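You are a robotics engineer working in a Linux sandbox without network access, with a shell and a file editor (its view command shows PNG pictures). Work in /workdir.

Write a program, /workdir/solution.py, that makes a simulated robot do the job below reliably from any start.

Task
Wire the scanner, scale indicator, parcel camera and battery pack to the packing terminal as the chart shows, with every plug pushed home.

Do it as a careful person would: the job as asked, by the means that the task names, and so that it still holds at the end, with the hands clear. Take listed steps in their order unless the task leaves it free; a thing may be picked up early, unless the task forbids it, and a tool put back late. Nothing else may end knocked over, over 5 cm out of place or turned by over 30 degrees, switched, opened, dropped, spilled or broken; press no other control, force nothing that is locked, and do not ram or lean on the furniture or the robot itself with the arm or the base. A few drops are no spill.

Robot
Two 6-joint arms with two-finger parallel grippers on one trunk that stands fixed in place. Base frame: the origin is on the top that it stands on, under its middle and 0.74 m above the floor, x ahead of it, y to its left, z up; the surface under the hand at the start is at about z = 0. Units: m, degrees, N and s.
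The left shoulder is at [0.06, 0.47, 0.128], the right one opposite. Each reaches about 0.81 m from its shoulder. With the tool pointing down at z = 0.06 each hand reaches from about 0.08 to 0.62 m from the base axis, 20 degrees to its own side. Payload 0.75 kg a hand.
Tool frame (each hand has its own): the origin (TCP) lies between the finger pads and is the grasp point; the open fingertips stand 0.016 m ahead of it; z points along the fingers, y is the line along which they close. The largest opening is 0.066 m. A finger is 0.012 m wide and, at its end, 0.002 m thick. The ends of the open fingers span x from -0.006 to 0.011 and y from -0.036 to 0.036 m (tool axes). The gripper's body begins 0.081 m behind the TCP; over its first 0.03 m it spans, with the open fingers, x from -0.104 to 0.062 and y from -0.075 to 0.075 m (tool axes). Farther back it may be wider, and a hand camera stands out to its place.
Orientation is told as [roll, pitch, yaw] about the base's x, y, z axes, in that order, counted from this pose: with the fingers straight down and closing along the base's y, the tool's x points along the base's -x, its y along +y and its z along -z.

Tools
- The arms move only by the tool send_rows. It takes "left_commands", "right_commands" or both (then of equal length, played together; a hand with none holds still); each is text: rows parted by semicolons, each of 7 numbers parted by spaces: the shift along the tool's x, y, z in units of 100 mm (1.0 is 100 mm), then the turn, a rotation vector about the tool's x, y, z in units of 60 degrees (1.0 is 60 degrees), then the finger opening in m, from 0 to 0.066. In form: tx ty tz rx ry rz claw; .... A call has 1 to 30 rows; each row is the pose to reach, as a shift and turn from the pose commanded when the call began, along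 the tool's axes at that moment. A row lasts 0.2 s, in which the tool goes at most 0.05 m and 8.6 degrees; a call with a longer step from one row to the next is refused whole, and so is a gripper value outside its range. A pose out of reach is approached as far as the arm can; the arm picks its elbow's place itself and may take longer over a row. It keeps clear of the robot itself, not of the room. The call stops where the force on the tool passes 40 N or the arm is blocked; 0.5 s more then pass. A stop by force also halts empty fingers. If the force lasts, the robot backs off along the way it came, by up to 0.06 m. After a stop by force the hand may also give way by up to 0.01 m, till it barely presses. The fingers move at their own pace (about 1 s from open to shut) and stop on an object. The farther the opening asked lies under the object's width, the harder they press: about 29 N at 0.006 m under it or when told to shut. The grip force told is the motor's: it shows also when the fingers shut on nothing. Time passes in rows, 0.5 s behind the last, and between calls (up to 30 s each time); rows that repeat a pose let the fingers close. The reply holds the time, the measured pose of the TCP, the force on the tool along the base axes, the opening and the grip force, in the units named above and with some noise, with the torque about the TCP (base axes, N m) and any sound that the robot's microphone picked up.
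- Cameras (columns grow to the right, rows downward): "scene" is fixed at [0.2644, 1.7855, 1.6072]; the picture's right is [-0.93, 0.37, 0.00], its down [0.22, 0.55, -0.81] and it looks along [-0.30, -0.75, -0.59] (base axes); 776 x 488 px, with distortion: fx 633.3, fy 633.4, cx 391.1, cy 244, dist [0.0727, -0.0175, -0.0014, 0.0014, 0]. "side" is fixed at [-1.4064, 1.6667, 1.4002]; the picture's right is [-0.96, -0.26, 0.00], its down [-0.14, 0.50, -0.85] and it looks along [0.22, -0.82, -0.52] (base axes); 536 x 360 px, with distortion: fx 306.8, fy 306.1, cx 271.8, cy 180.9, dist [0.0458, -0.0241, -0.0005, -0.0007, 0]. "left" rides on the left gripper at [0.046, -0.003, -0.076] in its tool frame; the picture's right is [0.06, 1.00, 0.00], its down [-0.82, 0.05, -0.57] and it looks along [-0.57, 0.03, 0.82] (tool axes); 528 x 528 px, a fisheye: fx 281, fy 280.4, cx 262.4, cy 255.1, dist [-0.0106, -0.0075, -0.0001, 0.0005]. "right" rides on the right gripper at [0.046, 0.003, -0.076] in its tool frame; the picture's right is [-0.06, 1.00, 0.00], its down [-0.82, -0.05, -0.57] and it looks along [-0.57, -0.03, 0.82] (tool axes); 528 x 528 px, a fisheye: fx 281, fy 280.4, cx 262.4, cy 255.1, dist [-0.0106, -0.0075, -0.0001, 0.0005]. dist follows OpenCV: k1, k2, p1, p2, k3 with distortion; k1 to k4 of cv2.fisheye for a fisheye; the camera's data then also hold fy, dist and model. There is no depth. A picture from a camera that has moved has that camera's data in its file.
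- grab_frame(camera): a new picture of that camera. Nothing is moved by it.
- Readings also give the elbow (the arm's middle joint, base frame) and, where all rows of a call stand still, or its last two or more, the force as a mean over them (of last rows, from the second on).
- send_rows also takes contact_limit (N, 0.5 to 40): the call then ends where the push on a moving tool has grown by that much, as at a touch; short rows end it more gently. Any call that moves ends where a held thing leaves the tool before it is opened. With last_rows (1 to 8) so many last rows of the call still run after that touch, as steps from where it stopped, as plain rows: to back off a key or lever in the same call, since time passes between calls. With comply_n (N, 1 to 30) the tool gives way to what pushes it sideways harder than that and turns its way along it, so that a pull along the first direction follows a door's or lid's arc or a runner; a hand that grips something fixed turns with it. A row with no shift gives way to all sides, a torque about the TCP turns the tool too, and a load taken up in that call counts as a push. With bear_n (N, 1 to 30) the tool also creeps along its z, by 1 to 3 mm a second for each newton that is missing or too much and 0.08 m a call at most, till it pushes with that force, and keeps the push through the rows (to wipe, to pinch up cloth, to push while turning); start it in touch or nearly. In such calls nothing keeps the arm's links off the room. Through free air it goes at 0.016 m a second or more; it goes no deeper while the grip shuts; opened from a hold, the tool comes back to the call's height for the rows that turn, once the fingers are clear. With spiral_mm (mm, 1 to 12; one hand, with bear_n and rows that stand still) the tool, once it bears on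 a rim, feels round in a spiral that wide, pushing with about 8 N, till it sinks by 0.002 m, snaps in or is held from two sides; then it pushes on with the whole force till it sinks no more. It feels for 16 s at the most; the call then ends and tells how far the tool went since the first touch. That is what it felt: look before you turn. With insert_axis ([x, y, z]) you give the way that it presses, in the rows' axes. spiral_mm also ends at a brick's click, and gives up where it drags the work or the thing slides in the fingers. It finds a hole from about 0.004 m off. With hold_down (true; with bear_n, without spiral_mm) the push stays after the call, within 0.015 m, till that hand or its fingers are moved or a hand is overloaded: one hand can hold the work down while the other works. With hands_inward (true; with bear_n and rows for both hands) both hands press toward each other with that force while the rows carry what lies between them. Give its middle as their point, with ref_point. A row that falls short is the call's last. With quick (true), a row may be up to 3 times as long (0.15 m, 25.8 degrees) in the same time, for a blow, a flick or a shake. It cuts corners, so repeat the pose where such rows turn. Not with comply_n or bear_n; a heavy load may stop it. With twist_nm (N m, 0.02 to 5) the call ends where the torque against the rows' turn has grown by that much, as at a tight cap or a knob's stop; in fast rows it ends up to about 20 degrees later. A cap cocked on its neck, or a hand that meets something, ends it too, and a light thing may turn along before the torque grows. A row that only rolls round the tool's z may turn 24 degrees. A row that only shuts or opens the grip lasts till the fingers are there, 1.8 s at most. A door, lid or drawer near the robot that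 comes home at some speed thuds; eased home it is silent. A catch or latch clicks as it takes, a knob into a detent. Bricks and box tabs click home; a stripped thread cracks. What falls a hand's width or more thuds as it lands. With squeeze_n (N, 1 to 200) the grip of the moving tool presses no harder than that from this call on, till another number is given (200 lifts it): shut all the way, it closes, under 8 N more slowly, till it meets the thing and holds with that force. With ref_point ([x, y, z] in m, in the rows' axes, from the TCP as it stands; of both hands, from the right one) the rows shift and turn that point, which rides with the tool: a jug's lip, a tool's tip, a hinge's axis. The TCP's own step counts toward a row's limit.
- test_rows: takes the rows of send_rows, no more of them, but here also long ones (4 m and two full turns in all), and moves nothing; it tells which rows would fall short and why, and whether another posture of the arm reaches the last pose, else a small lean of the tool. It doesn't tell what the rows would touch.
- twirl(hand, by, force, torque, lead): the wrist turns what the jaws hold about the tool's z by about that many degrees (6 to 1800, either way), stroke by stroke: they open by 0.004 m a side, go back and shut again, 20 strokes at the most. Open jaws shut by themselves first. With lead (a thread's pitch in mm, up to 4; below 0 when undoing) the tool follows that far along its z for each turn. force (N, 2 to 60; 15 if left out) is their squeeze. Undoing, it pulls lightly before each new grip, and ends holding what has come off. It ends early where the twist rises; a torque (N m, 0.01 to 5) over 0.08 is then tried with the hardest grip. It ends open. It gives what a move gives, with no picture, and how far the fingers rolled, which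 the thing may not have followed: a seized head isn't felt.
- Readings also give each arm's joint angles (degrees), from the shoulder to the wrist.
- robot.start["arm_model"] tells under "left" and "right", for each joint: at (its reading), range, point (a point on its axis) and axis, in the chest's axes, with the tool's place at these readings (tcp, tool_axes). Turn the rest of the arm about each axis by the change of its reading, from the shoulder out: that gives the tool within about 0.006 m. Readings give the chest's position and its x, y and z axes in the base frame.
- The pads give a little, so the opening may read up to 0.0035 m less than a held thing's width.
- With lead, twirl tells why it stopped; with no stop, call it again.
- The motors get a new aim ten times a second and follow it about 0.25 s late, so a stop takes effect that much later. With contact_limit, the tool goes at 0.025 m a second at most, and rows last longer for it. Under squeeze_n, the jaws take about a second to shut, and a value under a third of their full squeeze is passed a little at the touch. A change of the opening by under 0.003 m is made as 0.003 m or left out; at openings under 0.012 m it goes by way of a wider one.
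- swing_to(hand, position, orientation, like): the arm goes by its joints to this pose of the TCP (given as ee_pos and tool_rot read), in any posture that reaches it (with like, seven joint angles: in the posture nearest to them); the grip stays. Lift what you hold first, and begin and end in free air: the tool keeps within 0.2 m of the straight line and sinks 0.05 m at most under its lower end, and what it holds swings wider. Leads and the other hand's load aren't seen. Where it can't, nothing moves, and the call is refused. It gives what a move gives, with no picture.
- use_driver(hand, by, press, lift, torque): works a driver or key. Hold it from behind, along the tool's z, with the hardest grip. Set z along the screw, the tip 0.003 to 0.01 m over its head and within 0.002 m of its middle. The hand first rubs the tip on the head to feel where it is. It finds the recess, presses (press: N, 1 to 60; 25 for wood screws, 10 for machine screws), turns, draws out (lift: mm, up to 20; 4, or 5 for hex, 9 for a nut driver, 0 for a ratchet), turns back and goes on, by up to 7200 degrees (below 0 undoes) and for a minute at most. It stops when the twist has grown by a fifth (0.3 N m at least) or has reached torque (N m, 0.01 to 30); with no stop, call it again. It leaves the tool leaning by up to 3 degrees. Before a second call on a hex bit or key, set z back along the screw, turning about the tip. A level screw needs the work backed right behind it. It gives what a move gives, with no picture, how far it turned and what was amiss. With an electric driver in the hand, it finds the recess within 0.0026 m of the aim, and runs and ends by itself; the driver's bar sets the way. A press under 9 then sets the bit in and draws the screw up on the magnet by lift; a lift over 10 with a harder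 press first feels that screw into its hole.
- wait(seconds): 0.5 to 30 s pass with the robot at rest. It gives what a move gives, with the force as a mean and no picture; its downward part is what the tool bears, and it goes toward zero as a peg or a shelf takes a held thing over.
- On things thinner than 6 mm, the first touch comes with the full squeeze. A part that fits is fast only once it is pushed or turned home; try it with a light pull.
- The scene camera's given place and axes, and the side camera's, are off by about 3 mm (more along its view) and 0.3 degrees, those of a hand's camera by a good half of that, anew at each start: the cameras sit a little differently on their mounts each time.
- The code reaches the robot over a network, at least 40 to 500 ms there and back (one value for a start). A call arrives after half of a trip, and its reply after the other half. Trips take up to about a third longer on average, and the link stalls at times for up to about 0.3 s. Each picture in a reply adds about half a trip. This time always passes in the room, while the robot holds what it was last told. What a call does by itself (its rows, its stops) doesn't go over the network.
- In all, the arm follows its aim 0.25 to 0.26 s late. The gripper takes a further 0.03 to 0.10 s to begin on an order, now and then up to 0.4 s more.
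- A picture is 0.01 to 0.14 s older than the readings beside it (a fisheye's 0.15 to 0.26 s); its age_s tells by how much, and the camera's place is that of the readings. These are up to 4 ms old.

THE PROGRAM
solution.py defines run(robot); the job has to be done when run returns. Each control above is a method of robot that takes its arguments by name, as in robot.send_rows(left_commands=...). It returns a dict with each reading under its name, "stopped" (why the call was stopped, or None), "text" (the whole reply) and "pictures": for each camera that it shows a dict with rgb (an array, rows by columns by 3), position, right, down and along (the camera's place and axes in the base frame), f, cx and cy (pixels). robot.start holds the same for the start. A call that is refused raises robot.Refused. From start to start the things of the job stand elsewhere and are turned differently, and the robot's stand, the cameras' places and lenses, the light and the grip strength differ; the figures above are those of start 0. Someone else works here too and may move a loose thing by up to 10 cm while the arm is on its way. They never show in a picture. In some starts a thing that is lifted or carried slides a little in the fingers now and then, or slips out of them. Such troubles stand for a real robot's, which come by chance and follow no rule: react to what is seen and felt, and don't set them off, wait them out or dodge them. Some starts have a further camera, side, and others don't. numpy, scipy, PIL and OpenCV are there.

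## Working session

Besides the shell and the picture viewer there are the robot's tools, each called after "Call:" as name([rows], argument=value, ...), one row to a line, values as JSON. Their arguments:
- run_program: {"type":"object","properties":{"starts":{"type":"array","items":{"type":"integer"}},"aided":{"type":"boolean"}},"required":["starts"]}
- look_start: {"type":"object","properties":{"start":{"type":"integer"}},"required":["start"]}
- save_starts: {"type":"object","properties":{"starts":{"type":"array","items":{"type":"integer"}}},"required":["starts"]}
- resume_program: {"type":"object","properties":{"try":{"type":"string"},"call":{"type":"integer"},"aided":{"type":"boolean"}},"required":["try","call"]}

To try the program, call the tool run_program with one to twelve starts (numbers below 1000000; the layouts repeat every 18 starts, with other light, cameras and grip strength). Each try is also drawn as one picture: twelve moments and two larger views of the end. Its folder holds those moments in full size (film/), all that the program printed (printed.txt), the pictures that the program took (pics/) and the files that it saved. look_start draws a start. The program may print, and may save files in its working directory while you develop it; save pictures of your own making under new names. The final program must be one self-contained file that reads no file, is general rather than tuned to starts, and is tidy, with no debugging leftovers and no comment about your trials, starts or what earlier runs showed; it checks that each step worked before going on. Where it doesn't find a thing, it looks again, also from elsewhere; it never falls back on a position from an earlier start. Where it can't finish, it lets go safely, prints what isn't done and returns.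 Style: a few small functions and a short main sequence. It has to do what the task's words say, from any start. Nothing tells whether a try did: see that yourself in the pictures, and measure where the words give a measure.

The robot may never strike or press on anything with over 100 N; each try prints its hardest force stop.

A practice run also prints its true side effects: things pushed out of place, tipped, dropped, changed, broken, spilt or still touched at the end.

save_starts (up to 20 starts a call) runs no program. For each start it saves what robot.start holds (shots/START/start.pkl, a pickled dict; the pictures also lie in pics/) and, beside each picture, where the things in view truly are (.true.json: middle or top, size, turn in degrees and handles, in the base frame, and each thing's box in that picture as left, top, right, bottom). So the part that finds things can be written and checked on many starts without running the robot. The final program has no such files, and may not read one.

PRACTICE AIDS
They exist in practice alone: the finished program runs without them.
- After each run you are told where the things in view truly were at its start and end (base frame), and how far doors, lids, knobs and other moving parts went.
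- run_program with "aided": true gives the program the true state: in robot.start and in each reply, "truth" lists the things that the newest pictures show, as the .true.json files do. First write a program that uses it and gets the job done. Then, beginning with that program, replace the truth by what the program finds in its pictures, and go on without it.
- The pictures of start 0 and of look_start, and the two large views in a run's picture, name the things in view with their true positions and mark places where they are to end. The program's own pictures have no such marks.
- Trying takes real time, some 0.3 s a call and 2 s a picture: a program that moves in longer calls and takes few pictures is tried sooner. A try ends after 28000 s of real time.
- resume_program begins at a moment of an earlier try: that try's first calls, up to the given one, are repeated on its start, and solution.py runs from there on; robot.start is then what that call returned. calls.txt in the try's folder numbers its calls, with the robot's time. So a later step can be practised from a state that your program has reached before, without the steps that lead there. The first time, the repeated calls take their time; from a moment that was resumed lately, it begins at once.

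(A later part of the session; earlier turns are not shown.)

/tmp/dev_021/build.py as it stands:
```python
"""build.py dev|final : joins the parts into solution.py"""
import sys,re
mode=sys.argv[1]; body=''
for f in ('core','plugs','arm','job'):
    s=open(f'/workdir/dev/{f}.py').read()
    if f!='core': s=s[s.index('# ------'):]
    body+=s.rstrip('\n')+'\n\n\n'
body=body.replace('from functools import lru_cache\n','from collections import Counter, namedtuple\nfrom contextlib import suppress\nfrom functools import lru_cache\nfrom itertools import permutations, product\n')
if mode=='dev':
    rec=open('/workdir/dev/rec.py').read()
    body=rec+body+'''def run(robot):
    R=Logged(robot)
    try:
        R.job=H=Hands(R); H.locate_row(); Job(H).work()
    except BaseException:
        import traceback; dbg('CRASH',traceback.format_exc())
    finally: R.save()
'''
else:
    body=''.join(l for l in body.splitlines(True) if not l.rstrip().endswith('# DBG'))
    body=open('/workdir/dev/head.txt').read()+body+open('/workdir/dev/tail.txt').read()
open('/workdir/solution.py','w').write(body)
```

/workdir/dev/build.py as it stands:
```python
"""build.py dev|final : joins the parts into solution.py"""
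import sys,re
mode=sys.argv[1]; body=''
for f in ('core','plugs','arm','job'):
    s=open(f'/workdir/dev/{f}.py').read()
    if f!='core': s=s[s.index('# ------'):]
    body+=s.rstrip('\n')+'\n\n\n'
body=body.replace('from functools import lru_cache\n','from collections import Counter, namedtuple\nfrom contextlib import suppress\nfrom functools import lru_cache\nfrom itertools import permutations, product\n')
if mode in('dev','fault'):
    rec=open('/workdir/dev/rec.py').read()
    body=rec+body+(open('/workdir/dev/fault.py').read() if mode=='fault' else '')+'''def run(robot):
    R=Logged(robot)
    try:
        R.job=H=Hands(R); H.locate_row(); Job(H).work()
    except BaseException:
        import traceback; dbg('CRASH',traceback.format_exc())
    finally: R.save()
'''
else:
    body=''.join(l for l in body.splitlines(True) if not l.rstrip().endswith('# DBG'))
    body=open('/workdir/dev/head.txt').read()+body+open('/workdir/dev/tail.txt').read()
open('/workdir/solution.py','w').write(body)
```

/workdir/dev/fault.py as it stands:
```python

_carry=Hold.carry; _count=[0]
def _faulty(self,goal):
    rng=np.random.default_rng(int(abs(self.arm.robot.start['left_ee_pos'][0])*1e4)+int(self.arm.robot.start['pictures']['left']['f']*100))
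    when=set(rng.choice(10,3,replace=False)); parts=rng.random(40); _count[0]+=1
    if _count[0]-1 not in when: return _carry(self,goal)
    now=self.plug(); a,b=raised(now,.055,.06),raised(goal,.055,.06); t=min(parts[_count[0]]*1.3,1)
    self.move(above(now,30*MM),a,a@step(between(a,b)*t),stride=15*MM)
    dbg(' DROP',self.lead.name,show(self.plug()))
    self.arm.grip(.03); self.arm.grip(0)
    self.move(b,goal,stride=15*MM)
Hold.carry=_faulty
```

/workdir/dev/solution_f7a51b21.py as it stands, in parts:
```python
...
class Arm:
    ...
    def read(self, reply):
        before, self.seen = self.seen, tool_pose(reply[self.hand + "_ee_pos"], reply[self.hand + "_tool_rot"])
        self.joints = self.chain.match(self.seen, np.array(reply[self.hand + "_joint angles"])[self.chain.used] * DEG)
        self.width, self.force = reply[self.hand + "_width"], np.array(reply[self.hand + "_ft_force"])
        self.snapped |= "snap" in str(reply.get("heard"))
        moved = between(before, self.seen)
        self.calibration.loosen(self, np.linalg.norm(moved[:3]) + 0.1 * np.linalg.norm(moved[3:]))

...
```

```bash
cd /workdir && cat dev/arm.py dev/job.py dev/tail.txt
```

```text
from plugs import *
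# ---------------------------------------------------------------- moving an arm

OPEN = 66 * MM
MOST_LAG = 7.0 * DEG  # the waist counts as blocked a little beyond this; a harder push has to slant
STIFFNESS = np.array([85, 260, 250, 75, 85, 50.0])  # N m for each radian that a joint is off its command


class Trouble(Exception):
    """A step did not work and has to be tried anew."""


def path_between(start, goal, stride):
    twist = between(start, goal)
    count = int(np.ceil(max(np.linalg.norm(twist[:3]) / stride, np.linalg.norm(twist[3:]) / (5 * DEG), 1)))
    return [start @ step(twist * i / count) for i in range(1, count + 1)]


class Arm:
    """One soft arm, steered by its tool's true pose in the row's frame."""

    def __init__(self, robot, hand, calibration):
        start = robot.start
        self.robot, self.hand, self.calibration = robot, hand, calibration
        self.chain = Chain(start["arm_model"][hand], start["chest position"])
        self.seen = tool_pose(start[hand + "_ee_pos"], start[hand + "_tool_rot"])
        self.mount = inverse(self.seen) @ View(start["pictures"][hand]).pose
        self.slack, self.bias, self.opening, self.centre, self.snapped = np.zeros(6), np.zeros(6), OPEN, 0.0, False
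        self.read(start)
        self.command = self.joints

    def read(self, reply):
        before, self.seen = self.seen, tool_pose(reply[self.hand + "_ee_pos"], reply[self.hand + "_tool_rot"])
        self.joints = self.chain.match(self.seen, np.array(reply[self.hand + "_joint angles"])[self.chain.used] * DEG)
        self.width, self.force = reply[self.hand + "_width"], np.array(reply[self.hand + "_ft_force"])
        self.snapped |= "snap" in str(reply.get("heard"))
        moved = between(before, self.seen)
        self.calibration.loosen(self, np.linalg.norm(moved[:3]) + 0.1 * np.linalg.norm(moved[3:]))

    def pose(self):
        return self.calibration.tool(self, self.joints)

    def camera(self):
        return self.calibration.mount(self)

    def picture(self):
        return View(self.robot.grab_frame(camera=self.hand)["pictures"][self.hand])

    def look(self):
        view = self.picture()
        self.calibration.update(self, view)
        return view

    def posture(self, pose):
        """Rough joints for a pose of the base frame, with the elbow up and the wrist unturned."""
        out, sense = pose[:3, 3] - self.chain.points[0], self.chain.axes[0, 2]
        bearing = np.arctan2(out[1], out[0])
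        return np.array([sense * bearing, 0.2, 1.7, 0, 1.0, sense * wrapped(bearing - heading(pose))])

    def joints_for(self, goal, joints=None):
        """The readings at which the tool truly is at the goal."""
        if joints is None:
            joints = self.posture(self.calibration.row() @ goal)
        for _ in range(3):
            aim = self.chain.forward(joints) @ inverse(self.calibration.tool(self, joints)) @ goal
            joints, reached = self.chain.solve(aim, joints)
        low, high = self.chain.limits
        if not reached or np.any((joints < low + 2 * DEG) | (joints > high - 2 * DEG)):
            raise Trouble(f"the {self.hand} hand can't get there")
        return joints

    def strain(self, goal):
        """How awkward the goal is: 0 well within reach, 1 at a limit, near the shoulder or with a straight wrist."""
        try:
            joints = self.joints_for(goal)
        except Trouble:
            return np.inf
        low, high = self.chain.limits
        wrist = apply(self.chain.links(joints)[4], self.chain.points[4]) - self.chain.points[0]
        room = [np.minimum(joints - low, high - joints).min() / (12 * DEG) - 0.3, joints[2] / (40 * DEG) - 0.35,
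                joints[4] / (16 * DEG) - 0.3, (np.hypot(*wrist[:2]) - 0.11) / 0.04]
        return max(1 - min(room), 0)

    def give(self, joints):
        """How far each joint sags under its command, and how far its friction lets it lag."""
        levers = self.chain.jacobian(joints)[2] * [0, 1, 1, 0, 0, 0]
        wrist = self.chain.jacobian(joints, (0, 0, -0.12))[2] * [0, 0, 0, 1, 1, 0]
        sag = levers * [0, 2.2, 1.7, 0, 0, 0] + 8 * wrist
        friction = np.array([0.2, 0.25, 0.38, 0.1, 0.08, 0.15]) + abs(levers) * [0, 0.75, 0, 0, 0, 0]
        return sag * DEG + self.bias, friction * DEG

    def call(self, control, command, **arguments):
        """Runs a control that is to leave the joints with this command."""
        try:
            reply = control(**arguments)
        except self.robot.Refused as refusal:
            raise Trouble(f"the {self.hand} arm refused: {refusal}")
        self.read(reply)
        self.command = command
        if reply["stopped"] or "out of reach" in reply["text"]:
            self.command = self.joints
            raise Trouble(f"the {self.hand} arm stopped: {reply['stopped'] or 'out of reach'}")

    def send(self, commands):
        """Plays these joint commands as rows, and lets the arm come to rest."""
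        now = self.chain.forward(self.command)
        twists = [between(now, self.chain.forward(command)) for command in commands + commands[-1:]]
        rows = [np.r_[twist[:3] / 0.1, twist[3:] / (60 * DEG), self.opening] for twist in twists]
        text = ";".join(" ".join(f"{value:.7f}" for value in row) for row in rows)
        self.call(self.robot.send_rows, commands[-1], **{self.hand + "_commands": text})

    def follow(self, stations):
        """Leads the joints through these readings, allowing for sag and friction."""
        joints, commands = self.joints, []
        for station in stations:
            sag, friction = self.give(station)
            self.slack = np.clip(self.slack + 8 * (station - joints), -friction, friction)
            commands.append(station + sag + self.slack)
            joints = station
        self.send(commands)
        self.bias += np.clip(0.4 * (joints - self.joints), -0.2 * DEG, 0.2 * DEG)

    def move(self, *goals, stride=25 * MM):
        stations, pose = [self.joints], self.pose()
        for goal in goals:
            for pose in path_between(pose, goal, stride):
                stations.append(self.joints_for(pose, stations[-1]))
        for first in range(1, len(stations), 28):
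            self.follow(stations[first:first + 28])

    def settle(self, goal):
        """Moves to a goal nearby, and again while the tool falls short of it."""
        for _ in range(3):
            self.move(goal, stride=6 * MM)
            if np.linalg.norm((self.pose() - goal)[:3, 3]) < 1.3 * MM:
                break

    def swing(self, pose):
        """Goes by the joints to a pose of the base frame."""
        joints = self.chain.solve(pose, self.posture(pose))[0]
        angles = Rotation.from_matrix(pose[:3, :3] @ DOWN).as_euler("xyz", degrees=True)
        self.call(self.robot.swing_to, joints, hand=self.hand, position=pose[:3, 3].tolist(),
                  orientation=angles.tolist(), like=np.insert(joints / DEG, 2, 0).tolist())
        sag, friction = self.give(self.joints)
        self.slack = np.clip(self.command - self.joints - sag, -friction, friction)

    def grip(self, opening):
        self.opening = opening
        self.send([self.command])

    def press(self, goal, point, force):
        """Commands the goal, and on top of it what makes the point of the tool push into the row with the force."""
        station, row = self.joints_for(goal, self.joints), self.calibration.row()
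        jacobian, (sag, friction) = self.chain.jacobian(station, point), self.give(station)
        way = self.joints_for(frame([2 * MM, 0, 0]) @ goal, station) - self.joints
        self.slack = np.clip(8 * way, -friction, friction) * (force > 0)
        ahead, aside = row[:3, :2].T @ jacobian[:3] / STIFFNESS
        lag = station + sag + self.slack + ahead * force - self.joints
        lag += aside * (np.clip(lag[0], -MOST_LAG, MOST_LAG) - lag[0]) / aside[0]
        self.send([self.command + (self.joints + lag - self.command) * share for share in (1 / 3, 2 / 3, 1)])
from arm import *
from collections import Counter
from contextlib import suppress
from itertools import permutations
from rec import dbg, show  # DBG
# ---------------------------------------------------------------- grasps

IN_HAND = np.r_[3 * MM, 2 * MM, 3 * MM, 0.5 * DEG, 8 * DEG, 0.5 * DEG]
IN_SOCKET = np.r_[5 * MM, 1 * MM, 0.3 * MM, 1 * DEG, 1 * DEG, 1 * DEG]
FINGERTIP = np.array([3, 0, 16]) * MM  # the middle of the fingers' end edge in the tool's frame
FIXTURES = np.array([  # boxes that the hands keep off: x from, y from, y to, z to (mm)
    (0, -305, 305, 64), (3, 232, 298, 130), (15, 128, 202, 100), (8, -190, -140, 125),  # the devices
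    (-230, -900, -340, 58)]) * MM  # the bench next to them, where other work stands


def flat(lead, pose):
    return lying(lead, pose[0, 3], pose[1, 3], heading(pose))


def seat(lead, socket, out=0.0):
    """The plug's pose in the socket, or that far out of it."""
    return frame([-lead.half[0] - out, socket, SOCKET_Z])


def above(pose, height):
    return frame([0, 0, height]) @ pose


def raised(pose, height, back=0.07):
    """The pose, moved to at least that height and that far from the devices."""
    return frame([min(-back - pose[0, 3], 0), 0, max(height - pose[2, 3], 0)]) @ pose


def gap(lead):
    return 2 * lead.half[1] + 14 * MM


def grasp_on(pitch, along=0.0):
    """The tool's pose on a plug, with the middle of the fingers' end edge just under its axis."""
    return tool_pose([along, 0, -0.5 * MM], [0, -pitch, 0]) @ frame(-FINGERTIP)


@lru_cache(None)
def hand_points(opening):
    fingers = [(x, side * (opening / 2 / MM + thick), z) for side in (-1, 1) for z, xs, thicks in (
        (16, (-2, 8), (2,)), (0, (-9, 11), (1, 8)), (-20, (-17, 0, 15), (3, 16)), (-40, (-25, 0, 20), (5, 23)),
        (-55, (-31, 0, 29), (6, 25))) for x in xs for thick in thicks]
    rail = product((-38, 28), np.linspace(-78, 78, 9), (-72, -100))
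    housings = [(x, y, z) for x, z in ((-97, -89), (-62, -108), (-122, -118), (50, -72), (60, -86))
                for y in (-22, 0, 22)]
    return np.array(fingers + list(rail) + housings) * MM


def clearance(tool, opening, taken):
    """The least distance of the hand from the fixtures and from the plugs in their sockets."""
    boxes = [((x, left, -1), (1, right, z)) for x, left, right, z in FIXTURES]
    boxes += [((-42 * MM, y - 9 * MM, 24 * MM), (0, y + 9 * MM, 39 * MM)) for y in taken]
    low, high = np.array(boxes).transpose(1, 0, 2)[:, :, None]
    points = apply(tool, hand_points(opening))
    return np.linalg.norm(np.maximum(np.maximum(low - points, points - high), 0), axis=2).min()


def below(plug, socket):
    """Whether a plug in the socket, with its cable, would keep the hand from this loose one."""
    return abs(plug[1, 3] - socket) < 36 * MM


def bay(lead):
    """The y of the strip between two sockets in which a plug of the lead is in nobody's way."""
    return lead.sockets[0] - np.sign(lead.sockets[0]) * 48 * MM


def crowding(colours, lead, plug, start, end):
    """How much of the room beside and over this stretch of a plug is taken up by cables or other plugs."""
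    length, width, height = lead.half
    beside = np.outer((-1, 1), np.array([4, 6, 8, 10]) * MM + width).ravel()
    sides = product(np.linspace(start, end, 16), beside, (0, 3 * MM))
    top = product(np.linspace(start, min(end, length - 5 * MM), 16), np.linspace(-0.6, 0.6, 5) * width, [height])
    return (colours.share(colours.solid(*LEADS), [apply(plug, list(sides))])[0]
            + colours.share(colours.solid(*set(LEADS) - {lead}), [apply(plug, list(top))])[0])


def clutter(colours, lead, spot):
    """The share of the table round this spot that isn't seen to be free for the lead's plug or cable."""
    length, width = lead.half[0] + 16 * MM, lead.half[1] + 11 * MM
    footprint = list(product(np.linspace(-length, length, 14), np.linspace(-width, width, 10), [0]))
    return 1 - colours.share(np.maximum(colours.bare, colours.masks[lead.name]), [apply(spot, footprint)])[0]


# ---------------------------------------------------------------- handling a plug

class Hold:
    """A plug between an arm's fingers; pose is the plug's in the tool's frame."""

    def __init__(self, arm, lead, plug):
        self.arm, self.lead, self.origin = arm, lead, raised(flat(lead, plug), 0)
        self.pose = inverse(arm.pose()) @ plug

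    def plug(self):
        return self.arm.pose() @ self.pose

    def depth(self):
        """How far the plug's tip is past the devices' front."""
        return self.plug()[0, 3] + self.lead.half[0] + self.lead.tip

    def overlap(self):
        """How far down the plug's sides the fingers reach."""
        return self.lead.half[2] - apply(inverse(self.pose), FINGERTIP)[2]

    def move(self, *goals, stride):
        self.arm.move(*[goal @ inverse(self.pose) for goal in goals], stride=stride)

    def measure(self):
        """Looks how the plug sits in the fingers."""
        arm, view = self.arm, self.arm.look()
        tool = view.pose @ inverse(arm.camera())
        squared = frame(self.pose[:3, 3], DOWN @ turn([0, np.arcsin(self.pose[2, 0]), 0]))
        plug, share = fit_plug(Colours(view), self.lead, tool @ squared, IN_HAND, (10, 6, 4, 3, 2))
        dbg("  held", show(inverse(plug) @ tool @ frame([.003, 0, .016], DOWN)), round(share, 2), "plug", show(plug), arm.width, truth=(self.lead, plug))  # DBG
        if share < 0.55 or abs(arm.width - 2 * self.lead.half[1] + 1 * MM) > 2 * MM:
            raise Trouble(f"the {self.lead.name} plug isn't held well")
        self.pose = inverse(tool) @ plug
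        arm.centre = self.pose[1, 3]

    def carry(self, goal):
        now = self.plug()
        self.move(above(now, 30 * MM), raised(now, 0.055, 0.06), raised(goal, 0.055, 0.06), goal, stride=15 * MM)

    def lay(self, goal):
        self.carry(above(goal, 10 * MM))
        self.measure()
        self.move(above(goal, 0.5 * MM), stride=5 * MM)

    def press(self, socket, depth, force):
        tip = apply(self.pose, [self.lead.half[0] + self.lead.tip, 0, 0])
        self.arm.press(seat(self.lead, socket, self.lead.tip - depth) @ inverse(self.pose), tip, force)

    def enter(self, socket):
        """Lines the plug up before the socket and leads its tip into the mouth."""
        before = seat(self.lead, socket, self.lead.tip + 9 * MM)
        for _ in range(6):
            self.move(before, stride=4 * MM)
            self.measure()
            if np.linalg.norm((self.plug() - before)[:3, 3]) < 3.5 * MM:
                break
        else:
            raise Trouble(f"the {self.lead.name} lead is caught")
        self.move(seat(self.lead, socket, self.lead.tip + 2 * MM), stride=2 * MM)
        dbg("  before", show(self.plug()))  # DBG
        self.arm.snapped = False
        self.press(socket, 1 * MM, 0.001)

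    def lean(self, socket):
        """Pushes harder and harder; tells whether the plug has snapped in and goes no deeper."""
        tip = self.lead.tip
< truncated lines 316-523 >
...1), y + 0.025 * np.sin(angle)))

    def survey(self):
        """Looks over the table till all loose plugs are found; failing that, goes by what looks most like one."""
        leads, self.unclear = self.missing(), []
        centre = np.mean([lead.sockets for lead in leads])
        usual = np.linspace(-0.29, 0.27, 6) if len(leads) > 2 else centre + np.array([0, 0.08, -0.08, 0.16, -0.16])
        across = sorted(np.arange(-0.4, 0.41, 0.08), key=lambda y: abs(y - centre))
        for places, least in ((product(usual, [-0.11]), 0.55), (product(across, (-0.07, -0.2)), 0.35)):
            for y, x in places:
                if self.missing():
                    with suppress(Trouble):
                        self.look_at(x, y)
            for share, lead, pose in sorted(self.unclear, key=lambda guess: -guess[0]):
                new = all(apart(pose, other) > 25 * MM for other in self.loose[lead])
                if share > least and new and lead in self.missing():
                    dbg(" unclear", lead.name, show(pose), share)  # DBG
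                    self.loose[lead].append(pose)

    def pick(self, lead, plug, arm, pitch):
        """Takes a loose plug from the table; till that has worked, its place counts as awkward."""
        tries = self.failures[self.aim]
        self.awkward.append(plug)
        self.hands.go(arm, above(plug, 35 * MM) @ grasp_on(pitch), gap(lead))
        self.forget(lead, plug)
        colours = self.note(Colours(arm.look()))
        seen = [other for other in self.loose[lead] if apart(other, plug) < 15 * MM]
        if not seen or abs(wrapped(heading(seen[0]) - heading(plug))) > 20 * DEG:
            raise Trouble(f"the {lead.name} plug isn't where it was")
        plug = seen[0]
        crowded = {x: crowding(colours, lead, plug, x - 7 * MM, x + 7 * MM) for x in np.array([0, -4, 4, -8, 7]) * MM}
        along = sorted(crowded, key=lambda x: crowded[x] + 6 * abs(x))[tries // 2 % 3]
        dbg("  crowd", along, [round(float(c), 2) for c in crowded.values()])  # DBG
        if crowded[along] > 0.08 + 0.04 * tries:
            raise Trouble(f"a cable lies too near the {lead.name} plug")
        self.forget(lead, plug)
        hold = self.hands.take(lead, plug, grasp_on(pitch, along), ON_TABLE)
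        if hold.overlap() < 2.5 * MM:
            raise Trouble(f"the fingers don't get down on the {lead.name} plug")
        self.awkward.clear()
        drawn_back = hold.plug() @ frame([-40 * MM, 0, 2 * MM])
        crossed = crowding(colours, lead, plug, along, lead.half[0] + lead.tip) > 0.04
        if crossed and arm.strain(drawn_back @ inverse(hold.pose)) < 1.2:
            dbg(" draws back")  # DBG
            hold.move(drawn_back, stride=8 * MM)  # from under a cable that may lie across it
        return hold

    def drawback(self, move, spot):
        """How bad it is to leave the move's plug at this spot, for the sockets that come first and for other plugs."""
        earlier = [socket for socket in SOCKETS if socket in self.taken or abs(socket) >= abs(move.socket)]
        others = [plug for plugs in self.loose.values() for plug in plugs if apart(plug, move.plug) > 12 * MM]
        return (sum(below(spot, socket) for socket in earlier if socket != move.socket)
                + any(apart(spot, plug) < 40 * MM for plug in others))

    def put_aside(self, move, y):
        """Lays the plug on a bare spot at about this y."""
        lead, plug, _ = move
        colours = self.look_at(-0.11, y)

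        def cost(spot):
            off = abs(spot[:2, 3] - (-0.085, y)) @ (3, 12)
            return 0.5 * self.drawback(move, spot) + 2 * clutter(colours, lead, spot) + off

        spots = [lying(lead, x, y + dy, 0) for x in np.arange(-0.16, -0.06, 0.015) for dy in (0, -0.01, 0.01)]
        for spot in sorted(spots, key=cost):
            way = self.way(lead, plug, spot)
            if way:
                dbg(" aside", show(spot, 1), round(cost(spot), 2))  # DBG
                self.pick(lead, plug, *way).lay(spot)
                self.hands.release(lead)
                self.loose[lead].insert(0, spot)
                return self.look_at(-0.11, y)
        self.tug(move)

    def hand_over(self, move):
        """Lays the plug where one arm can take it on to its socket."""
        lead, plug, socket = move
        spots = [lying(lead, -0.085, y, 0) for y in np.arange(-0.335, 0.34, 0.02)]
        for spot in sorted(spots, key=lambda spot: self.drawback(move, spot) + apart(spot, seat(lead, socket))):
            if self.way(lead, plug, spot) and self.way(lead, spot, seat(lead, socket)):
                return self.put_aside(move, spot[1, 3])
        self.tug(move)

    def pulls(self, move, cable, colours):
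        """Ways to draw a plug along, best first: where to pinch its cable, the pull, and where the plug ends up."""
        (lead, plug, _), found = move, []
        for index, place in enumerate(cable_behind(colours, lead, plug, 26)):
            length, place = (30 + 10 * index) * MM, place @ swivel(np.pi * (place[0, 0] < 0))
            for angle, far in product(np.radians([0, -20, 20, -40, 40]), (0.05, 0.075)):
                out = turn([0, 0, angle]) @ unit((place - plug)[:3, 3] * [1, 1, 0])
                pull = frame(((plug - place)[:3, 3] + out * (length + far)) * [1, 1, 0])
                spot = lying(lead, *(plug[:3, 3] + out * far)[:2], np.arctan2(-out[1], -out[0]))
                spans = [apart(pull @ place, seat(lead, socket)) for socket in self.taken & set(lead.sockets)]
                if max(spans, default=0) + length < CABLE_LENGTH:
                    swept = [clutter(colours, cable, frame(pull[:3, 3] * part) @ place) for part in (0.3, 0.6, 1)]
                    tight = max(1 - clearance(spot @ grasp_on(22), gap(lead), self.taken) / (30 * MM), 0)
                    cost = (6 * clutter(colours, cable, place) + np.mean(swept) + 2 * clutter(colours, lead, spot)
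                            + 4 * length + 0.2 * abs(angle) + 0.3 * abs(heading(spot))
                            + 0.3 * self.drawback(move, spot) + tight)
                    found.append((cost, place, pull, spot))
        return [option[1:] for option in sorted(found, key=lambda option: option[0])]

    def tug(self, move):
        """Draws a plug that the fingers can't get at out into the open by its cable."""
        lead, plug, _ = move
        cable = lead._replace(half=(0, CABLE_RADIUS, CABLE_RADIUS))
        self.awkward.clear()
        for x in (np.clip(plug[0, 3], -0.2, -0.07), np.clip(plug[0, 3] - 0.12, -0.26, -0.13)):
            colours = self.look_at(x, plug[1, 3])
            for place, pull, spot in self.pulls(move, cable, colours):
                way = self.way(cable, place, pull @ place)
                if way:
                    dbg(" tug", lead.name, show(plug, 1), show(place, 1), show(pull @ place, 1), show(spot, 1), way[0].hand, way[1])  # DBG
                    self.forget(lead, plug)
                    self.hands.drag(cable, place, pull, *way)
                    return self.look_at(np.clip(spot[0, 3], -0.2, -0.1), spot[1, 3])
        raise Trouble(f"the {lead.name} cable can't be got at")

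    def moves(self):
        """Each loose plug with the socket that it is to go to."""
        found = []
        for lead, plugs in self.loose.items():
            pairings = [list(zip(plugs, sockets)) for sockets in permutations(self.wanted(lead))]
            pairs = min(pairings, key=lambda pairs: sum((plug[1, 3] - socket) ** 2 for plug, socket in pairs))
            found += [Move(lead, plug, socket) for plug, socket in pairs]
        return found

    def hindering(self, move):
        return [other for other in self.moves() if other.socket != move.socket and below(other.plug, move.socket)]

    def next_move(self):
        """The sockets are filled from the outside inward, so that no cable is laid over a loose plug."""
        def rank(move):
            socket = move.socket
            return self.failures[socket] // 5, -abs(socket), len(self.hindering(move)), abs(socket - self.aim)

        if not self.moves():
            raise Trouble("a plug isn't to be found")
        return min(self.moves(), key=rank)

    def riding_on(self, move):
        """The move of a loose plug whose cable lies on this one's, so that it would be carried along; or None."""
        near = [other for other in self.moves() if other.lead != move.lead and apart(other.plug, move.plug) < 0.14
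                and abs(other.plug[1, 3] - bay(other.lead)) > 20 * MM]
        if not near:
            return None
        colours, rides = self.look_at(np.clip(move.plug[0, 3] - 0.02, -0.2, -0.08), move.plug[1, 3]), [(0.12, move)]
        for under, tops in [(move, near)] + [(other, [move]) for other in near]:
            rides += [(apart(top.plug, place), top) for lead, place in crossings(colours, under.lead, under.plug)
                      for top in tops if top.lead == lead]
        rider = min(rides, key=lambda ride: ride[0])[1]
        if len(rides) > 1: dbg(" rides", move.lead.name, [(round(float(d), 3), m.lead.name) for d, m in rides[1:]])  # DBG
        return None if rider is move else rider

    def choose(self):
        """The move to make now, and whether its plug only has to make room."""
        self.look_at(-0.11, self.next_move().socket)
        if self.missing():
            self.survey()
        move = self.next_move()
        self.aim, aside = move.socket, False
        if self.detours[self.aim] < 4:
            if self.hindering(move):
                move, aside = self.hindering(move)[0], True
            rider = self.riding_on(move)
            if rider:
                move, aside = rider, abs(rider.socket) < 50 * MM or bool(self.hindering(rider))
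            self.detours[self.aim] += aside
        return move, aside

    def leave_in(self, lead, socket):
        self.taken.add(socket)
        if self.hands.active.snapped:
            self.snapped.add(socket)
        self.loose[lead] = self.loose[lead][:len(self.wanted(lead))]
        self.hands.release(lead)

    def wire(self):
        """Plugs in the next plug, or does what has to come before that."""
        self.home.clear()
        move, aside = self.choose()
        lead, plug, socket = move
        way = self.way(lead, plug, seat(lead, socket))
        dbg(lead.name, show(plug), socket, aside, way and (way[0].hand, way[1]))  # DBG
        if any(apart(plug, other) < 20 * MM for other in self.awkward) or not self.way(lead, plug, plug):
            self.tug(move)
        elif aside:
            self.put_aside(move, bay(lead))
        elif not way:
            self.hand_over(move)
        else:
            self.pick(lead, plug, *way).plug_in(socket)
            self.leave_in(lead, socket)

    def check(self, socket):
        """Looks whether the plug sits home; pushes it again if it stands out, and notes it if the socket is empty."""
        lead, self.aim = SOCKETS[socket], socket
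        for x, y, height in ((-0.07, 0, 0.08), (-0.09, 0.015, 0.10), (-0.05, -0.015, 0.07)):
            colours = self.hands.look_at(x, socket + y, height, (15, 25))
            fits = [fit_plug(colours, lead, seat(lead, socket, out), IN_SOCKET) for out in (0, 7 * MM)]
            plug, share = max(fits, key=lambda fit: fit[1])
            dbg("  check", lead.name, show(plug), round(share, 2), truth=(lead, plug))  # DBG
            if share > 0.6:
                out = -plug[0, 3] - lead.half[0]
                if out < 2 * MM and socket in self.snapped:
                    return self.home.add(socket)
                return self.push_again(lead, socket, out)
        self.taken.discard(socket)
        self.snapped.discard(socket)

    def push_again(self, lead, socket, out):
        plug = seat(lead, socket, out)
        way = self.hands.way(lead, plug, seat(lead, socket), self.taken - {socket})
        dbg(" push again", lead.name, socket, out)  # DBG
        if not way:
            raise Trouble(f"the {lead.name} plug is out of reach")
        arm, pitch = way
        self.hands.go(arm, above(plug, 35 * MM) @ grasp_on(pitch), gap(lead))
        arm.snapped = socket in self.snapped
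        hold = self.hands.take(lead, plug, grasp_on(pitch, -3 * MM), IN_SOCKET)
        hold.push(socket)
        arm.snapped |= hold.depth() > lead.tip - 1 * MM
        self.leave_in(lead, socket)

    def advance(self):
        """Does the next thing that is to be done."""
        if self.missing():
            self.survey()
        if any(self.loose.values()) or self.taken == self.home:
            self.wire()
        else:
            self.check(min(self.taken - self.home, key=lambda socket: (self.failures[socket] // 5, socket)))

    def recover(self):
        """Puts down whatever the hand still holds, unless a socket has it, and takes the hand away."""
        hold = self.hands.hold
        if hold:
            lead, plug, lifted = hold.lead, hold.plug(), hold.plug()[2, 3] > 18 * MM
            self.loose[lead] = []
            socket = min(lead.sockets, key=lambda socket: abs(socket - plug[1, 3]))
            if lifted and hold.depth() > 3 * MM and abs(socket - plug[1, 3]) < 4 * MM:
                self.taken.add(socket)
            elif lifted and hold.arm.width > 8 * MM:
                with suppress(Trouble):
                    hold.move(raised(plug, 0, 0.045), stride=8 * MM)
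                    hold.carry(above(hold.origin, 3 * MM))
            with suppress(Trouble):
                self.hands.release(lead)
        if self.hands.active:
            with suppress(Trouble):
                self.hands.park(self.hands.active)

    def work(self):
        """Goes on till all plugs are seen to be home, or till too much has failed."""
        for _ in range(80):
            if len(self.home) == len(SOCKETS) or sum(self.failures.values()) > 30:
                break
            if sum(self.failures.values()) > 10 or len(self.hands.arms[0].robot.log) > 800: break  # DBG
            try:
                self.advance()
            except SETBACKS as trouble:
                print("Trying anew:", trouble)
                dbg("TROUBLE", trouble)  # DBG
                self.failures[self.aim] += 1
                self.recover()
        self.recover()
        dbg("END", len(self.home), dict(self.failures))  # DBG

    def report(self):
        for socket, lead in SOCKETS.items():
            place = lead.device if socket == lead.sockets[0] else "terminal"
            if socket not in self.home:
                state = "isn't seen to be home in" if socket in self.taken else "isn't plugged into"
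                print(f"Not done: the {lead.name} lead {state} the {place}.")
        if len(self.home) == len(SOCKETS):
            print("All four leads are wired, with every plug home.")
def run(robot):
    job = Job(Hands(robot))
    try:
        job.hands.locate_row()
        job.work()
    except SETBACKS as trouble:
        print("Giving up:", trouble)
    job.report()
```

```bash
cd /workdir && python dev/build.py final && md5sum solution.py && python -c "
import ast;ast.parse(open('solution.py').read())" && awk 'length>120' solution.py | wc -l && grep -n "DBG\|dbg\|truth\|open(" solution.py; diff dev/solution_f7a51b21.py solution.py; df -h /workdir | tail -1
```

```text
3da7c4006650e33f6c54242ff7f9f223  solution.py
0
405a406,413
> def table_colour(view):
>     """The colour of the green mat before the devices, in this camera's own cast."""
>     pixels = view.project(np.mgrid[-0.3:-0.01:0.01, -0.4:0.4:0.01, 0:1].reshape(3, -1).T)
>     seen = np.maximum(view.sample(cv2.blur(view.rgb, (5, 5)), pixels[view.shows(pixels)][None])[0], 0)
>     green = np.log(seen + 10) @ [-1, 2, -1]
>     return np.median(seen[abs(green - np.percentile(green, 85, method="nearest")) < 0.12], axis=0)
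> 
> 
411,415c419
<         grid = np.mgrid[-0.3:-0.01:0.01, -0.4:0.4:0.01, 0:1].reshape(3, -1).T
<         pixels = view.project(grid)
<         table = view.sample(view.rgb, pixels[view.shows(pixels)][None])[0]
<         green = table[table[:, 1] > 1.2 * table[:, 0] + 3]
<         self.ratio = view.rgb / np.median(green if len(green) > 30 else table, axis=0).astype(np.float32)
---
>         self.ratio = view.rgb / table_colour(view)
/dev/vda        252G   12G   70G  14% /
```

Call:
run_program(starts=[369,370,371,372,373,374,375,376,377])

```text
start 369: the program ran to its end; ended at 467 s after 349 calls; force stops 0; side effects: none; picture: runs/030_start369/film.png
truly, at the start (base frame, m): yellow lead middle [0.321, 0.419, 0.003]; yellow plug middle [0.437, 0.391, 0.006], turned -125.0 degrees; yellow plug middle [0.387, 0.32, 0.006], turned -125.0 degrees; white lead middle [0.242, 0.223, 0.004]; white plug middle [0.356, 0.267, 0.006], turned -90.0 degrees; white plug middle [0.356, 0.181, 0.006], turned -90.0 degrees; blue lead middle [0.282, 0.182, 0.003]; blue plug middle [0.393, 0.23, 0.007], turned -87.0 degrees; blue plug middle [0.397, 0.144, 0.007], turned -87.0 degrees; red lead middle [0.248, 0.019, 0.003]; red plug middle [0.365, -0.004, 0.007], turned -123.0 degrees; red plug middle [0.319, -0.077, 0.007], turned -123.0 degrees; ink carton middle [0.358, -0.45, 0.025], turned -90.0 degrees; green ink bottle middle [0.431, -0.59, 0.04], turned -110.0 degrees; blue ink bottle middle [0.357, -0.59, 0.04], turned -110.0 degrees; green ink bottle middle [0.283, -0.59, 0.04], turned -90.0 degrees
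truly, at the end (base frame, m): yellow lead middle [0.362, 0.315, 0.021]; yellow plug middle [0.457, 0.435, 0.032], turned -90.0 degrees; yellow plug middle [0.457, 0.195, 0.032], turned -90.0 degrees; white lead middle [0.348, 0.291, 0.015]; white plug middle [0.46, 0.335, 0.032], turned -90.0 degrees; white plug middle [0.46, 0.245, 0.032], turned -90.0 degrees; blue lead middle [0.348, 0.049, 0.015]; blue plug middle [0.459, 0.095, 0.032], turned -90.0 degrees; red lead middle [0.362, 0.026, 0.02]; red plug middle [0.458, 0.145, 0.032], turned -90.0 degrees; ink carton middle [0.358, -0.45, 0.025], turned -90.0 degrees; long divider strip middle [0.292, -0.25, 0.033], turned -90.0 degrees; long divider strip middle [0.336, -0.25, 0.033], turned -90.0 degrees; short divider strip middle [0.38, -0.25, 0.033], turned -90.0 degrees; strip stand middle [0.358, -0.25, 0.011], turned -90.0 degrees; short divider strip middle [0.424, -0.25, 0.033], turned -90.0 degrees
All four leads are wired, with every plug home.

start 370: the program ran to its end; ended at 396 s after 291 calls; force stops 0; side effects: none; picture: runs/030_start370/film.png
truly, at the start (base frame, m): yellow lead middle [0.299, 0.456, 0.003]; yellow plug middle [0.418, 0.456, 0.006], turned -111.0 degrees; yellow plug middle [0.387, 0.375, 0.006], turned -111.0 degrees; white lead middle [0.271, 0.287, 0.003]; white plug middle [0.39, 0.314, 0.006], turned -98.0 degrees; white plug middle [0.377, 0.228, 0.006], turned -98.0 degrees; blue lead middle [0.26, 0.148, 0.003]; blue plug middle [0.381, 0.153, 0.007], turned -108.0 degrees; blue plug middle [0.354, 0.071, 0.007], turned -108.0 degrees; red lead middle [0.32, 0.085, 0.004]; red plug middle [0.438, 0.072, 0.007], turned -117.0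 degrees; red plug middle [0.399, -0.005, 0.007], turned -117.0 degrees; ink carton middle [0.358, -0.45, 0.025], turned -90.0 degrees; green ink bottle middle [0.431, -0.59, 0.04], turned -110.0 degrees; blue ink bottle middle [0.357, -0.59, 0.04], turned -110.0 degrees; green ink bottle middle [0.283, -0.59, 0.04], turned -90.0 degrees
truly, at the end (base frame, m): yellow lead middle [0.362, 0.315, 0.02]; yellow plug middle [0.457, 0.435, 0.032], turned -90.0 degrees; yellow plug middle [0.457, 0.195, 0.032], turned -90.0 degrees; white lead middle [0.348, 0.291, 0.015]; white plug middle [0.46, 0.335, 0.032], turned -90.0 degrees; white plug middle [0.46, 0.245, 0.032], turned -90.0 degrees; blue lead middle [0.348, 0.049, 0.016]; blue plug middle [0.459, 0.095, 0.032], turned -90.0 degrees; blue plug middle [0.459, 0.005, 0.032], turned -90.0 degrees; red lead middle [0.362, 0.025, 0.021]; red plug middle [0.458, 0.145, 0.032], turned -90.0 degrees; red plug middle [0.458, -0.095, 0.032], turned -90.0 degrees; ink carton middle [0.358, -0.45, 0.025], turned -90.0 degrees; long divider strip middle [0.292, -0.25, 0.033], turned -90.0 degrees; long divider strip middle [0.336, -0.25, 0.033], turned -90.0 degrees; short divider strip middle [0.38, -0.25, 0.033], turned -90.0 degrees
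All four leads are wired, with every plug home.

start 371: the program ran to its end; ended at 456 s after 299 calls; force stops 1, the hardest at 40 N; side effects: none; picture: runs/030_start371/film.png
truly, at the start (base frame, m): yellow lead middle [0.278, 0.333, 0.003]; yellow plug middle [0.392, 0.37, 0.006], turned -93.0 degrees; yellow plug middle [0.387, 0.284, 0.006], turned -93.0 degrees; white lead middle [0.254, 0.167, 0.003]; white plug middle [0.375, 0.167, 0.006], turned -111.0 degrees; white plug middle [0.345, 0.086, 0.006], turned -111.0 degrees; blue lead middle [0.256, 0.003, 0.003]; blue plug middle [0.376, 0.023, 0.007], turned -101.0 degrees; blue plug middle [0.359, -0.061, 0.007], turned -101.0 degrees; red lead middle [0.309, -0.201, 0.003]; red plug middle [0.391, -0.115, 0.007], turned -65.0 degrees; red plug middle [0.428, -0.192, 0.007], turned -65.0 degrees; long divider strip middle [0.336, -0.35, 0.033], turned -90.0 degrees; short divider strip middle [0.38, -0.35, 0.033], turned -90.0 degrees; long divider strip middle [0.292, -0.35, 0.033], turned -90.0 degrees; short divider strip middle [0.424, -0.35, 0.033], turned -90.0 degrees
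truly, at the end (base frame, m): yellow lead middle [0.362, 0.216, 0.021]; yellow plug middle [0.457, 0.335, 0.032], turned -90.0 degrees; yellow plug middle [0.457, 0.095, 0.032], turned -90.0 degrees; white lead middle [0.348, 0.191, 0.015]; white plug middle [0.46, 0.235, 0.032], turned -90.0 degrees; white plug middle [0.46, 0.145, 0.032], turned -90.0 degrees; blue lead middle [0.348, -0.051, 0.015]; blue plug middle [0.459, -0.005, 0.032], turned -90.0 degrees; blue plug middle [0.459, -0.095, 0.032], turned -90.0 degrees; red lead middle [0.362, -0.074, 0.02]; red plug middle [0.458, 0.045, 0.032], turned -90.0 degrees; red plug middle [0.458, -0.195, 0.032], turned -90.0 degrees; long divider strip middle [0.292, -0.35, 0.033], turned -90.0 degrees; long divider strip middle [0.336, -0.35, 0.033], turned -90.0 degrees; short divider strip middle [0.38, -0.35, 0.033], turned -90.0 degrees; strip stand middle [0.358, -0.35, 0.011], turned -90.0 degrees
All four leads are wired, with every plug home.

start 372: the program ran to its end; ended at 586 s after 350 calls; force stops 0; side effects: none; picture: runs/030_start372/film.png
truly, at the start (base frame, m): yellow lead middle [0.303, 0.255, 0.003]; yellow plug middle [0.379, 0.347, 0.006], turned -61.0 degrees; yellow plug middle [0.421, 0.272, 0.006], turned -61.0 degrees; white lead middle [0.246, 0.095, 0.004]; white plug middle [0.338, 0.184, 0.006], turned -63.0 degrees; white plug middle [0.361, 0.101, 0.006], turned -63.0 degrees; blue lead middle [0.272, 0.008, 0.004]; blue plug middle [0.381, 0.061, 0.007], turned -81.0 degrees; blue plug middle [0.389, -0.022, 0.007], turned -86.0 degrees; red lead middle [0.264, -0.132, 0.003]; red plug middle [0.383, -0.126, 0.007], turned -109.0 degrees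; red plug middle [0.356, -0.208, 0.007], turned -109.0 degrees; long divider strip middle [0.292, -0.35, 0.033], turned -90.0 degrees; long divider strip middle [0.336, -0.35, 0.033], turned -90.0 degrees; short divider strip middle [0.38, -0.35, 0.033], turned -90.0 degrees; strip stand middle [0.358, -0.35, 0.011], turned -90.0 degrees
truly, at the end (base frame, m): yellow lead middle [0.362, 0.215, 0.02]; yellow plug middle [0.457, 0.335, 0.032], turned -90.0 degrees; yellow plug middle [0.457, 0.095, 0.031], turned -90.0 degrees; white lead middle [0.348, 0.191, 0.014]; white plug middle [0.46, 0.235, 0.032], turned -90.0 degrees; white plug middle [0.46, 0.145, 0.032], turned -90.0 degrees; blue lead middle [0.348, -0.054, 0.015]; blue plug middle [0.459, -0.005, 0.032], turned -90.0 degrees; blue plug middle [0.46, -0.095, 0.032], turned -90.0 degrees; red lead middle [0.363, -0.075, 0.02]; red plug middle [0.458, 0.045, 0.032], turned -90.0 degrees; red plug middle [0.458, -0.195, 0.032], turned -90.0 degrees; long divider strip middle [0.292, -0.35, 0.033], turned -90.0 degrees; long divider strip middle [0.336, -0.35, 0.033], turned -90.0 degrees; short divider strip middle [0.38, -0.35, 0.033], turned -90.0 degrees; strip stand middle [0.358, -0.35, 0.011], turned -90.0 degrees
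Trying anew: something keeps the hand from the blue plug
All four leads are wired, with every plug home.

start 373: the program ran to its end; ended at 486 s after 308 calls; force stops 0; side effects: none; picture: runs/030_start373/film.png
truly, at the start (base frame, m): yellow lead middle [0.29, 0.309, 0.003]; yellow plug middle [0.399, 0.356, 0.006], turned -88.0 degrees; yellow plug middle [0.402, 0.27, 0.006], turned -88.0 degrees; white lead middle [0.274, 0.191, 0.003]; white plug middle [0.394, 0.211, 0.006], turned -101.0 degrees; white plug middle [0.378, 0.127, 0.006], turned -101.0 degrees; blue lead middle [0.295, 0.043, 0.003]; blue plug middle [0.414, 0.069, 0.007], turned -98.0 degrees; blue plug middle [0.401, -0.016, 0.007], turned -98.0 degrees; red lead middle [0.292, -0.19, 0.003]; red plug middle [0.363, -0.094, 0.007], turned -58.0 degrees; red plug middle [0.409, -0.167, 0.007], turned -58.0 degrees; long divider strip middle [0.336, -0.35, 0.033], turned -90.0 degrees; short divider strip middle [0.38, -0.35, 0.033], turned -90.0 degrees; long divider strip middle [0.292, -0.35, 0.033], turned -90.0 degrees; short divider strip middle [0.424, -0.35, 0.033], turned -90.0 degrees
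truly, at the end (base frame, m): yellow lead middle [0.362, 0.215, 0.021]; yellow plug middle [0.457, 0.335, 0.032], turned -90.0 degrees; yellow plug middle [0.457, 0.095, 0.032], turned -90.0 degrees; white lead middle [0.348, 0.191, 0.015]; white plug middle [0.46, 0.235, 0.032], turned -90.0 degrees; white plug middle [0.46, 0.145, 0.032], turned -90.0 degrees; blue lead middle [0.348, -0.051, 0.015]; blue plug middle [0.459, -0.005, 0.032], turned -90.0 degrees; red lead middle [0.362, -0.074, 0.02]; red plug middle [0.458, 0.045, 0.032], turned -90.0 degrees; long divider strip middle [0.292, -0.35, 0.033], turned -90.0 degrees; long divider strip middle [0.336, -0.35, 0.033], turned -90.0 degrees; short divider strip middle [0.38, -0.35, 0.033], turned -90.0 degrees; strip stand middle [0.358, -0.35, 0.011], turned -90.0 degrees; short divider strip middle [0.424, -0.35, 0.033], turned -90.0 degrees; ink carton middle [0.358, -0.55, 0.025], turned -90.0 degrees
All four leads are wired, with every plug home.

start 374: the program ran to its end; ended at 573 s after 386 calls; force stops 3, the hardest at 40 N; side effects: none; picture: runs/030_start374/film.png
truly, at the start (base frame, m): yellow lead middle [0.325, 0.24, 0.003]; yellow plug middle [0.4, 0.323, 0.006], turned -55.0 degrees; yellow plug middle [0.449, 0.252, 0.006], turned -55.0 degrees; white lead middle [0.267, 0.144, 0.003]; white plug middle [0.378, 0.193, 0.006], turned -87.0 degrees; white plug middle [0.383, 0.107, 0.006], turned -87.0 degrees; blue lead middle [0.307, -0.039, 0.005]; blue plug middle [0.398, 0.035, 0.007], turned -68.0 degrees; blue plug middle [0.43, -0.045, 0.007], turned -68.0 degrees; red lead middle [0.178, -0.057, 0.003]; red plug middle [0.29, -0.015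, 0.007], turned -91.0 degrees; red plug middle [0.289, -0.101, 0.007], turned -91.0 degrees; wiring chart middle [0.674, 0.147, 0.165], turned -91.0 degrees; long divider strip middle [0.336, -0.35, 0.033], turned -90.0 degrees; short divider strip middle [0.38, -0.35, 0.033], turned -90.0 degrees; long divider strip middle [0.292, -0.35, 0.033], turned -90.0 degrees
truly, at the end (base frame, m): yellow lead middle [0.363, 0.221, 0.021]; yellow plug middle [0.457, 0.335, 0.032], turned -90.0 degrees; yellow plug middle [0.457, 0.095, 0.032], turned -90.0 degrees; white lead middle [0.348, 0.191, 0.015]; white plug middle [0.46, 0.235, 0.032], turned -90.0 degrees; white plug middle [0.46, 0.145, 0.032], turned -90.0 degrees; blue lead middle [0.35, -0.041, 0.015]; blue plug middle [0.459, -0.005, 0.032], turned -90.0 degrees; blue plug middle [0.459, -0.095, 0.032], turned -90.0 degrees; red lead middle [0.363, -0.074, 0.017]; red plug middle [0.458, 0.045, 0.032], turned -90.0 degrees; long divider strip middle [0.292, -0.35, 0.033], turned -90.0 degrees; long divider strip middle [0.336, -0.35, 0.033], turned -90.0 degrees; short divider strip middle [0.38, -0.35, 0.033], turned -90.0 degrees; strip stand middle [0.358, -0.35, 0.011], turned -90.0 degrees; short divider strip middle [0.424, -0.35, 0.033], turned -90.0 degrees
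Trying anew: a cable lies too near the red plug
All four leads are wired, with every plug home.

start 375: the program ran to its end; ended at 473 s after 359 calls; force stops 0; side effects: none; picture: runs/030_start375/film.png
truly, at the start (base frame, m): yellow lead middle [0.185, 0.168, 0.003]; yellow plug middle [0.282, 0.238, 0.006], turned -75.0 degrees; yellow plug middle [0.304, 0.155, 0.006], turned -75.0 degrees; white lead middle [0.304, 0.12, 0.004]; white plug middle [0.418, 0.158, 0.006], turned -92.0 degrees; white plug middle [0.415, 0.072, 0.006], turned -92.0 degrees; blue lead middle [0.296, 0.074, 0.003]; blue plug middle [0.409, 0.118, 0.007], turned -90.0 degrees; blue plug middle [0.409, 0.032, 0.007], turned -90.0 degrees; red lead middle [0.283, -0.05, 0.003]; red plug middle [0.395, -0.009, 0.007], turned -91.0 degrees; red plug middle [0.394, -0.095, 0.007], turned -91.0 degrees; long divider strip middle [0.336, -0.35, 0.033], turned -90.0 degrees; short divider strip middle [0.38, -0.35, 0.033], turned -90.0 degrees; long divider strip middle [0.292, -0.35, 0.033], turned -90.0 degrees; short divider strip middle [0.424, -0.35, 0.033], turned -90.0 degrees
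truly, at the end (base frame, m): yellow lead middle [0.363, 0.215, 0.019]; yellow plug middle [0.457, 0.335, 0.032], turned -90.0 degrees; yellow plug middle [0.457, 0.095, 0.032], turned -90.0 degrees; white lead middle [0.349, 0.191, 0.014]; white plug middle [0.46, 0.235, 0.032], turned -90.0 degrees; white plug middle [0.46, 0.145, 0.032], turned -90.0 degrees; blue lead middle [0.348, -0.047, 0.015]; blue plug middle [0.459, -0.005, 0.032], turned -90.0 degrees; red lead middle [0.364, -0.072, 0.016]; red plug middle [0.458, 0.045, 0.032], turned -90.0 degrees; long divider strip middle [0.292, -0.35, 0.033], turned -90.0 degrees; long divider strip middle [0.336, -0.35, 0.033], turned -90.0 degrees; short divider strip middle [0.38, -0.35, 0.033], turned -90.0 degrees; strip stand middle [0.358, -0.35, 0.011], turned -90.0 degrees; short divider strip middle [0.424, -0.35, 0.033], turned -90.0 degrees; ink carton middle [0.358, -0.55, 0.025], turned -90.0 degrees
All four leads are wired, with every plug home.

start 376: the program ran to its end; ended at 644 s after 416 calls; force stops 0; side effects: none; picture: runs/030_start376/film.png
truly, at the start (base frame, m): yellow lead middle [0.191, 0.234, 0.003]; yellow plug middle [0.287, 0.304, 0.006], turned -75.0 degrees; yellow plug middle [0.309, 0.221, 0.006], turned -75.0 degrees; white lead middle [0.307, 0.097, 0.004]; white plug middle [0.383, 0.192, 0.006], turned -59.0 degrees; white plug middle [0.427, 0.118, 0.006], turned -59.0 degrees; blue lead middle [0.295, 0.039, 0.003]; blue plug middle [0.412, 0.067, 0.007], turned -98.0 degrees; blue plug middle [0.402, -0.019, 0.007], turned -97.0 degrees; red lead middle [0.322, -0.149, 0.003]; red plug middle [0.411, -0.069, 0.007], turned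 -69.0 degrees; red plug middle [0.441, -0.149, 0.007], turned -69.0 degrees; long divider strip middle [0.292, -0.35, 0.033], turned -90.0 degrees; long divider strip middle [0.336, -0.35, 0.033], turned -90.0 degrees; short divider strip middle [0.38, -0.35, 0.033], turned -90.0 degrees; strip stand middle [0.358, -0.35, 0.011], turned -90.0 degrees
truly, at the end (base frame, m): yellow lead middle [0.363, 0.216, 0.019]; yellow plug middle [0.457, 0.335, 0.032], turned -90.0 degrees; yellow plug middle [0.457, 0.096, 0.032], turned -90.0 degrees; white lead middle [0.348, 0.195, 0.016]; white plug middle [0.46, 0.235, 0.032], turned -90.0 degrees; white plug middle [0.46, 0.145, 0.032], turned -90.0 degrees; blue lead middle [0.35, -0.052, 0.012]; blue plug middle [0.459, -0.005, 0.031], turned -91.0 degrees; blue plug middle [0.46, -0.095, 0.032], turned -90.0 degrees; red lead middle [0.368, -0.059, 0.021]; red plug middle [0.457, 0.046, 0.032], turned -93.0 degrees; red plug middle [0.457, -0.195, 0.032], turned -89.0 degrees; long divider strip middle [0.292, -0.35, 0.033], turned -90.0 degrees; long divider strip middle [0.336, -0.35, 0.033], turned -90.0 degrees; short divider strip middle [0.38, -0.35, 0.033], turned -90.0 degrees; strip stand middle [0.358, -0.35, 0.011], turned -90.0 degrees
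Trying anew: the white cable can't be got at
Trying anew: the white cable can't be got at
Trying anew: the white cable can't be got at
Trying anew: the white cable can't be got at
Trying anew: the white cable can't be got at
Trying anew: the white cable can't be got at
All four leads are wired, with every plug home.

start 377: the program ran to its end; ended at 509 s after 346 calls; force stops 0; side effects: none; picture: runs/030_start377/film.png
truly, at the start (base frame, m): yellow lead middle [0.251, 0.391, 0.003]; yellow plug middle [0.356, 0.445, 0.006], turned -84.0 degrees; yellow plug middle [0.366, 0.36, 0.006], turned -84.0 degrees; white lead middle [0.219, 0.251, 0.003]; white plug middle [0.327, 0.308, 0.006], turned -83.0 degrees; white plug middle [0.338, 0.223, 0.006], turned -83.0 degrees; blue lead middle [0.212, 0.114, 0.004]; blue plug middle [0.333, 0.125, 0.007], turned -106.0 degrees; blue plug middle [0.309, 0.042, 0.007], turned -105.0 degrees; red lead middle [0.271, 0.032, 0.003]; red plug middle [0.389, 0.047, 0.007], turned -104.0 degrees; red plug middle [0.37, -0.037, 0.007], turned -104.0 degrees; ink carton middle [0.308, -0.45, 0.025], turned -90.0 degrees; green ink bottle middle [0.381, -0.59, 0.04], turned -110.0 degrees; ink carton leaflet middle [0.587, -0.45, 0.133], turned -90.0 degrees; blue ink bottle middle [0.307, -0.59, 0.04], turned -110.0 degrees
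truly, at the end (base frame, m): yellow lead middle [0.312, 0.315, 0.021]; yellow plug middle [0.407, 0.435, 0.032], turned -90.0 degrees; yellow plug middle [0.407, 0.195, 0.032], turned -90.0 degrees; white lead middle [0.298, 0.291, 0.015]; white plug middle [0.41, 0.335, 0.032], turned -90.0 degrees; white plug middle [0.41, 0.245, 0.032], turned -90.0 degrees; blue lead middle [0.298, 0.051, 0.015]; blue plug middle [0.409, 0.095, 0.032], turned -90.0 degrees; blue plug middle [0.409, 0.005, 0.032], turned -90.0 degrees; red lead middle [0.313, 0.027, 0.017]; red plug middle [0.408, 0.145, 0.032], turned -90.0 degrees; red plug middle [0.408, -0.095, 0.032], turned -90.0 degrees; ink carton middle [0.308, -0.45, 0.025], turned -90.0 degrees; long divider strip middle [0.286, -0.25, 0.033], turned -90.0 degrees; short divider strip middle [0.33, -0.25, 0.033], turned -90.0 degrees; long divider strip middle [0.242, -0.25, 0.033], turned -90.0 degrees
Trying anew: a cable lies too near the blue plug
All four leads are wired, with every plug home.
```

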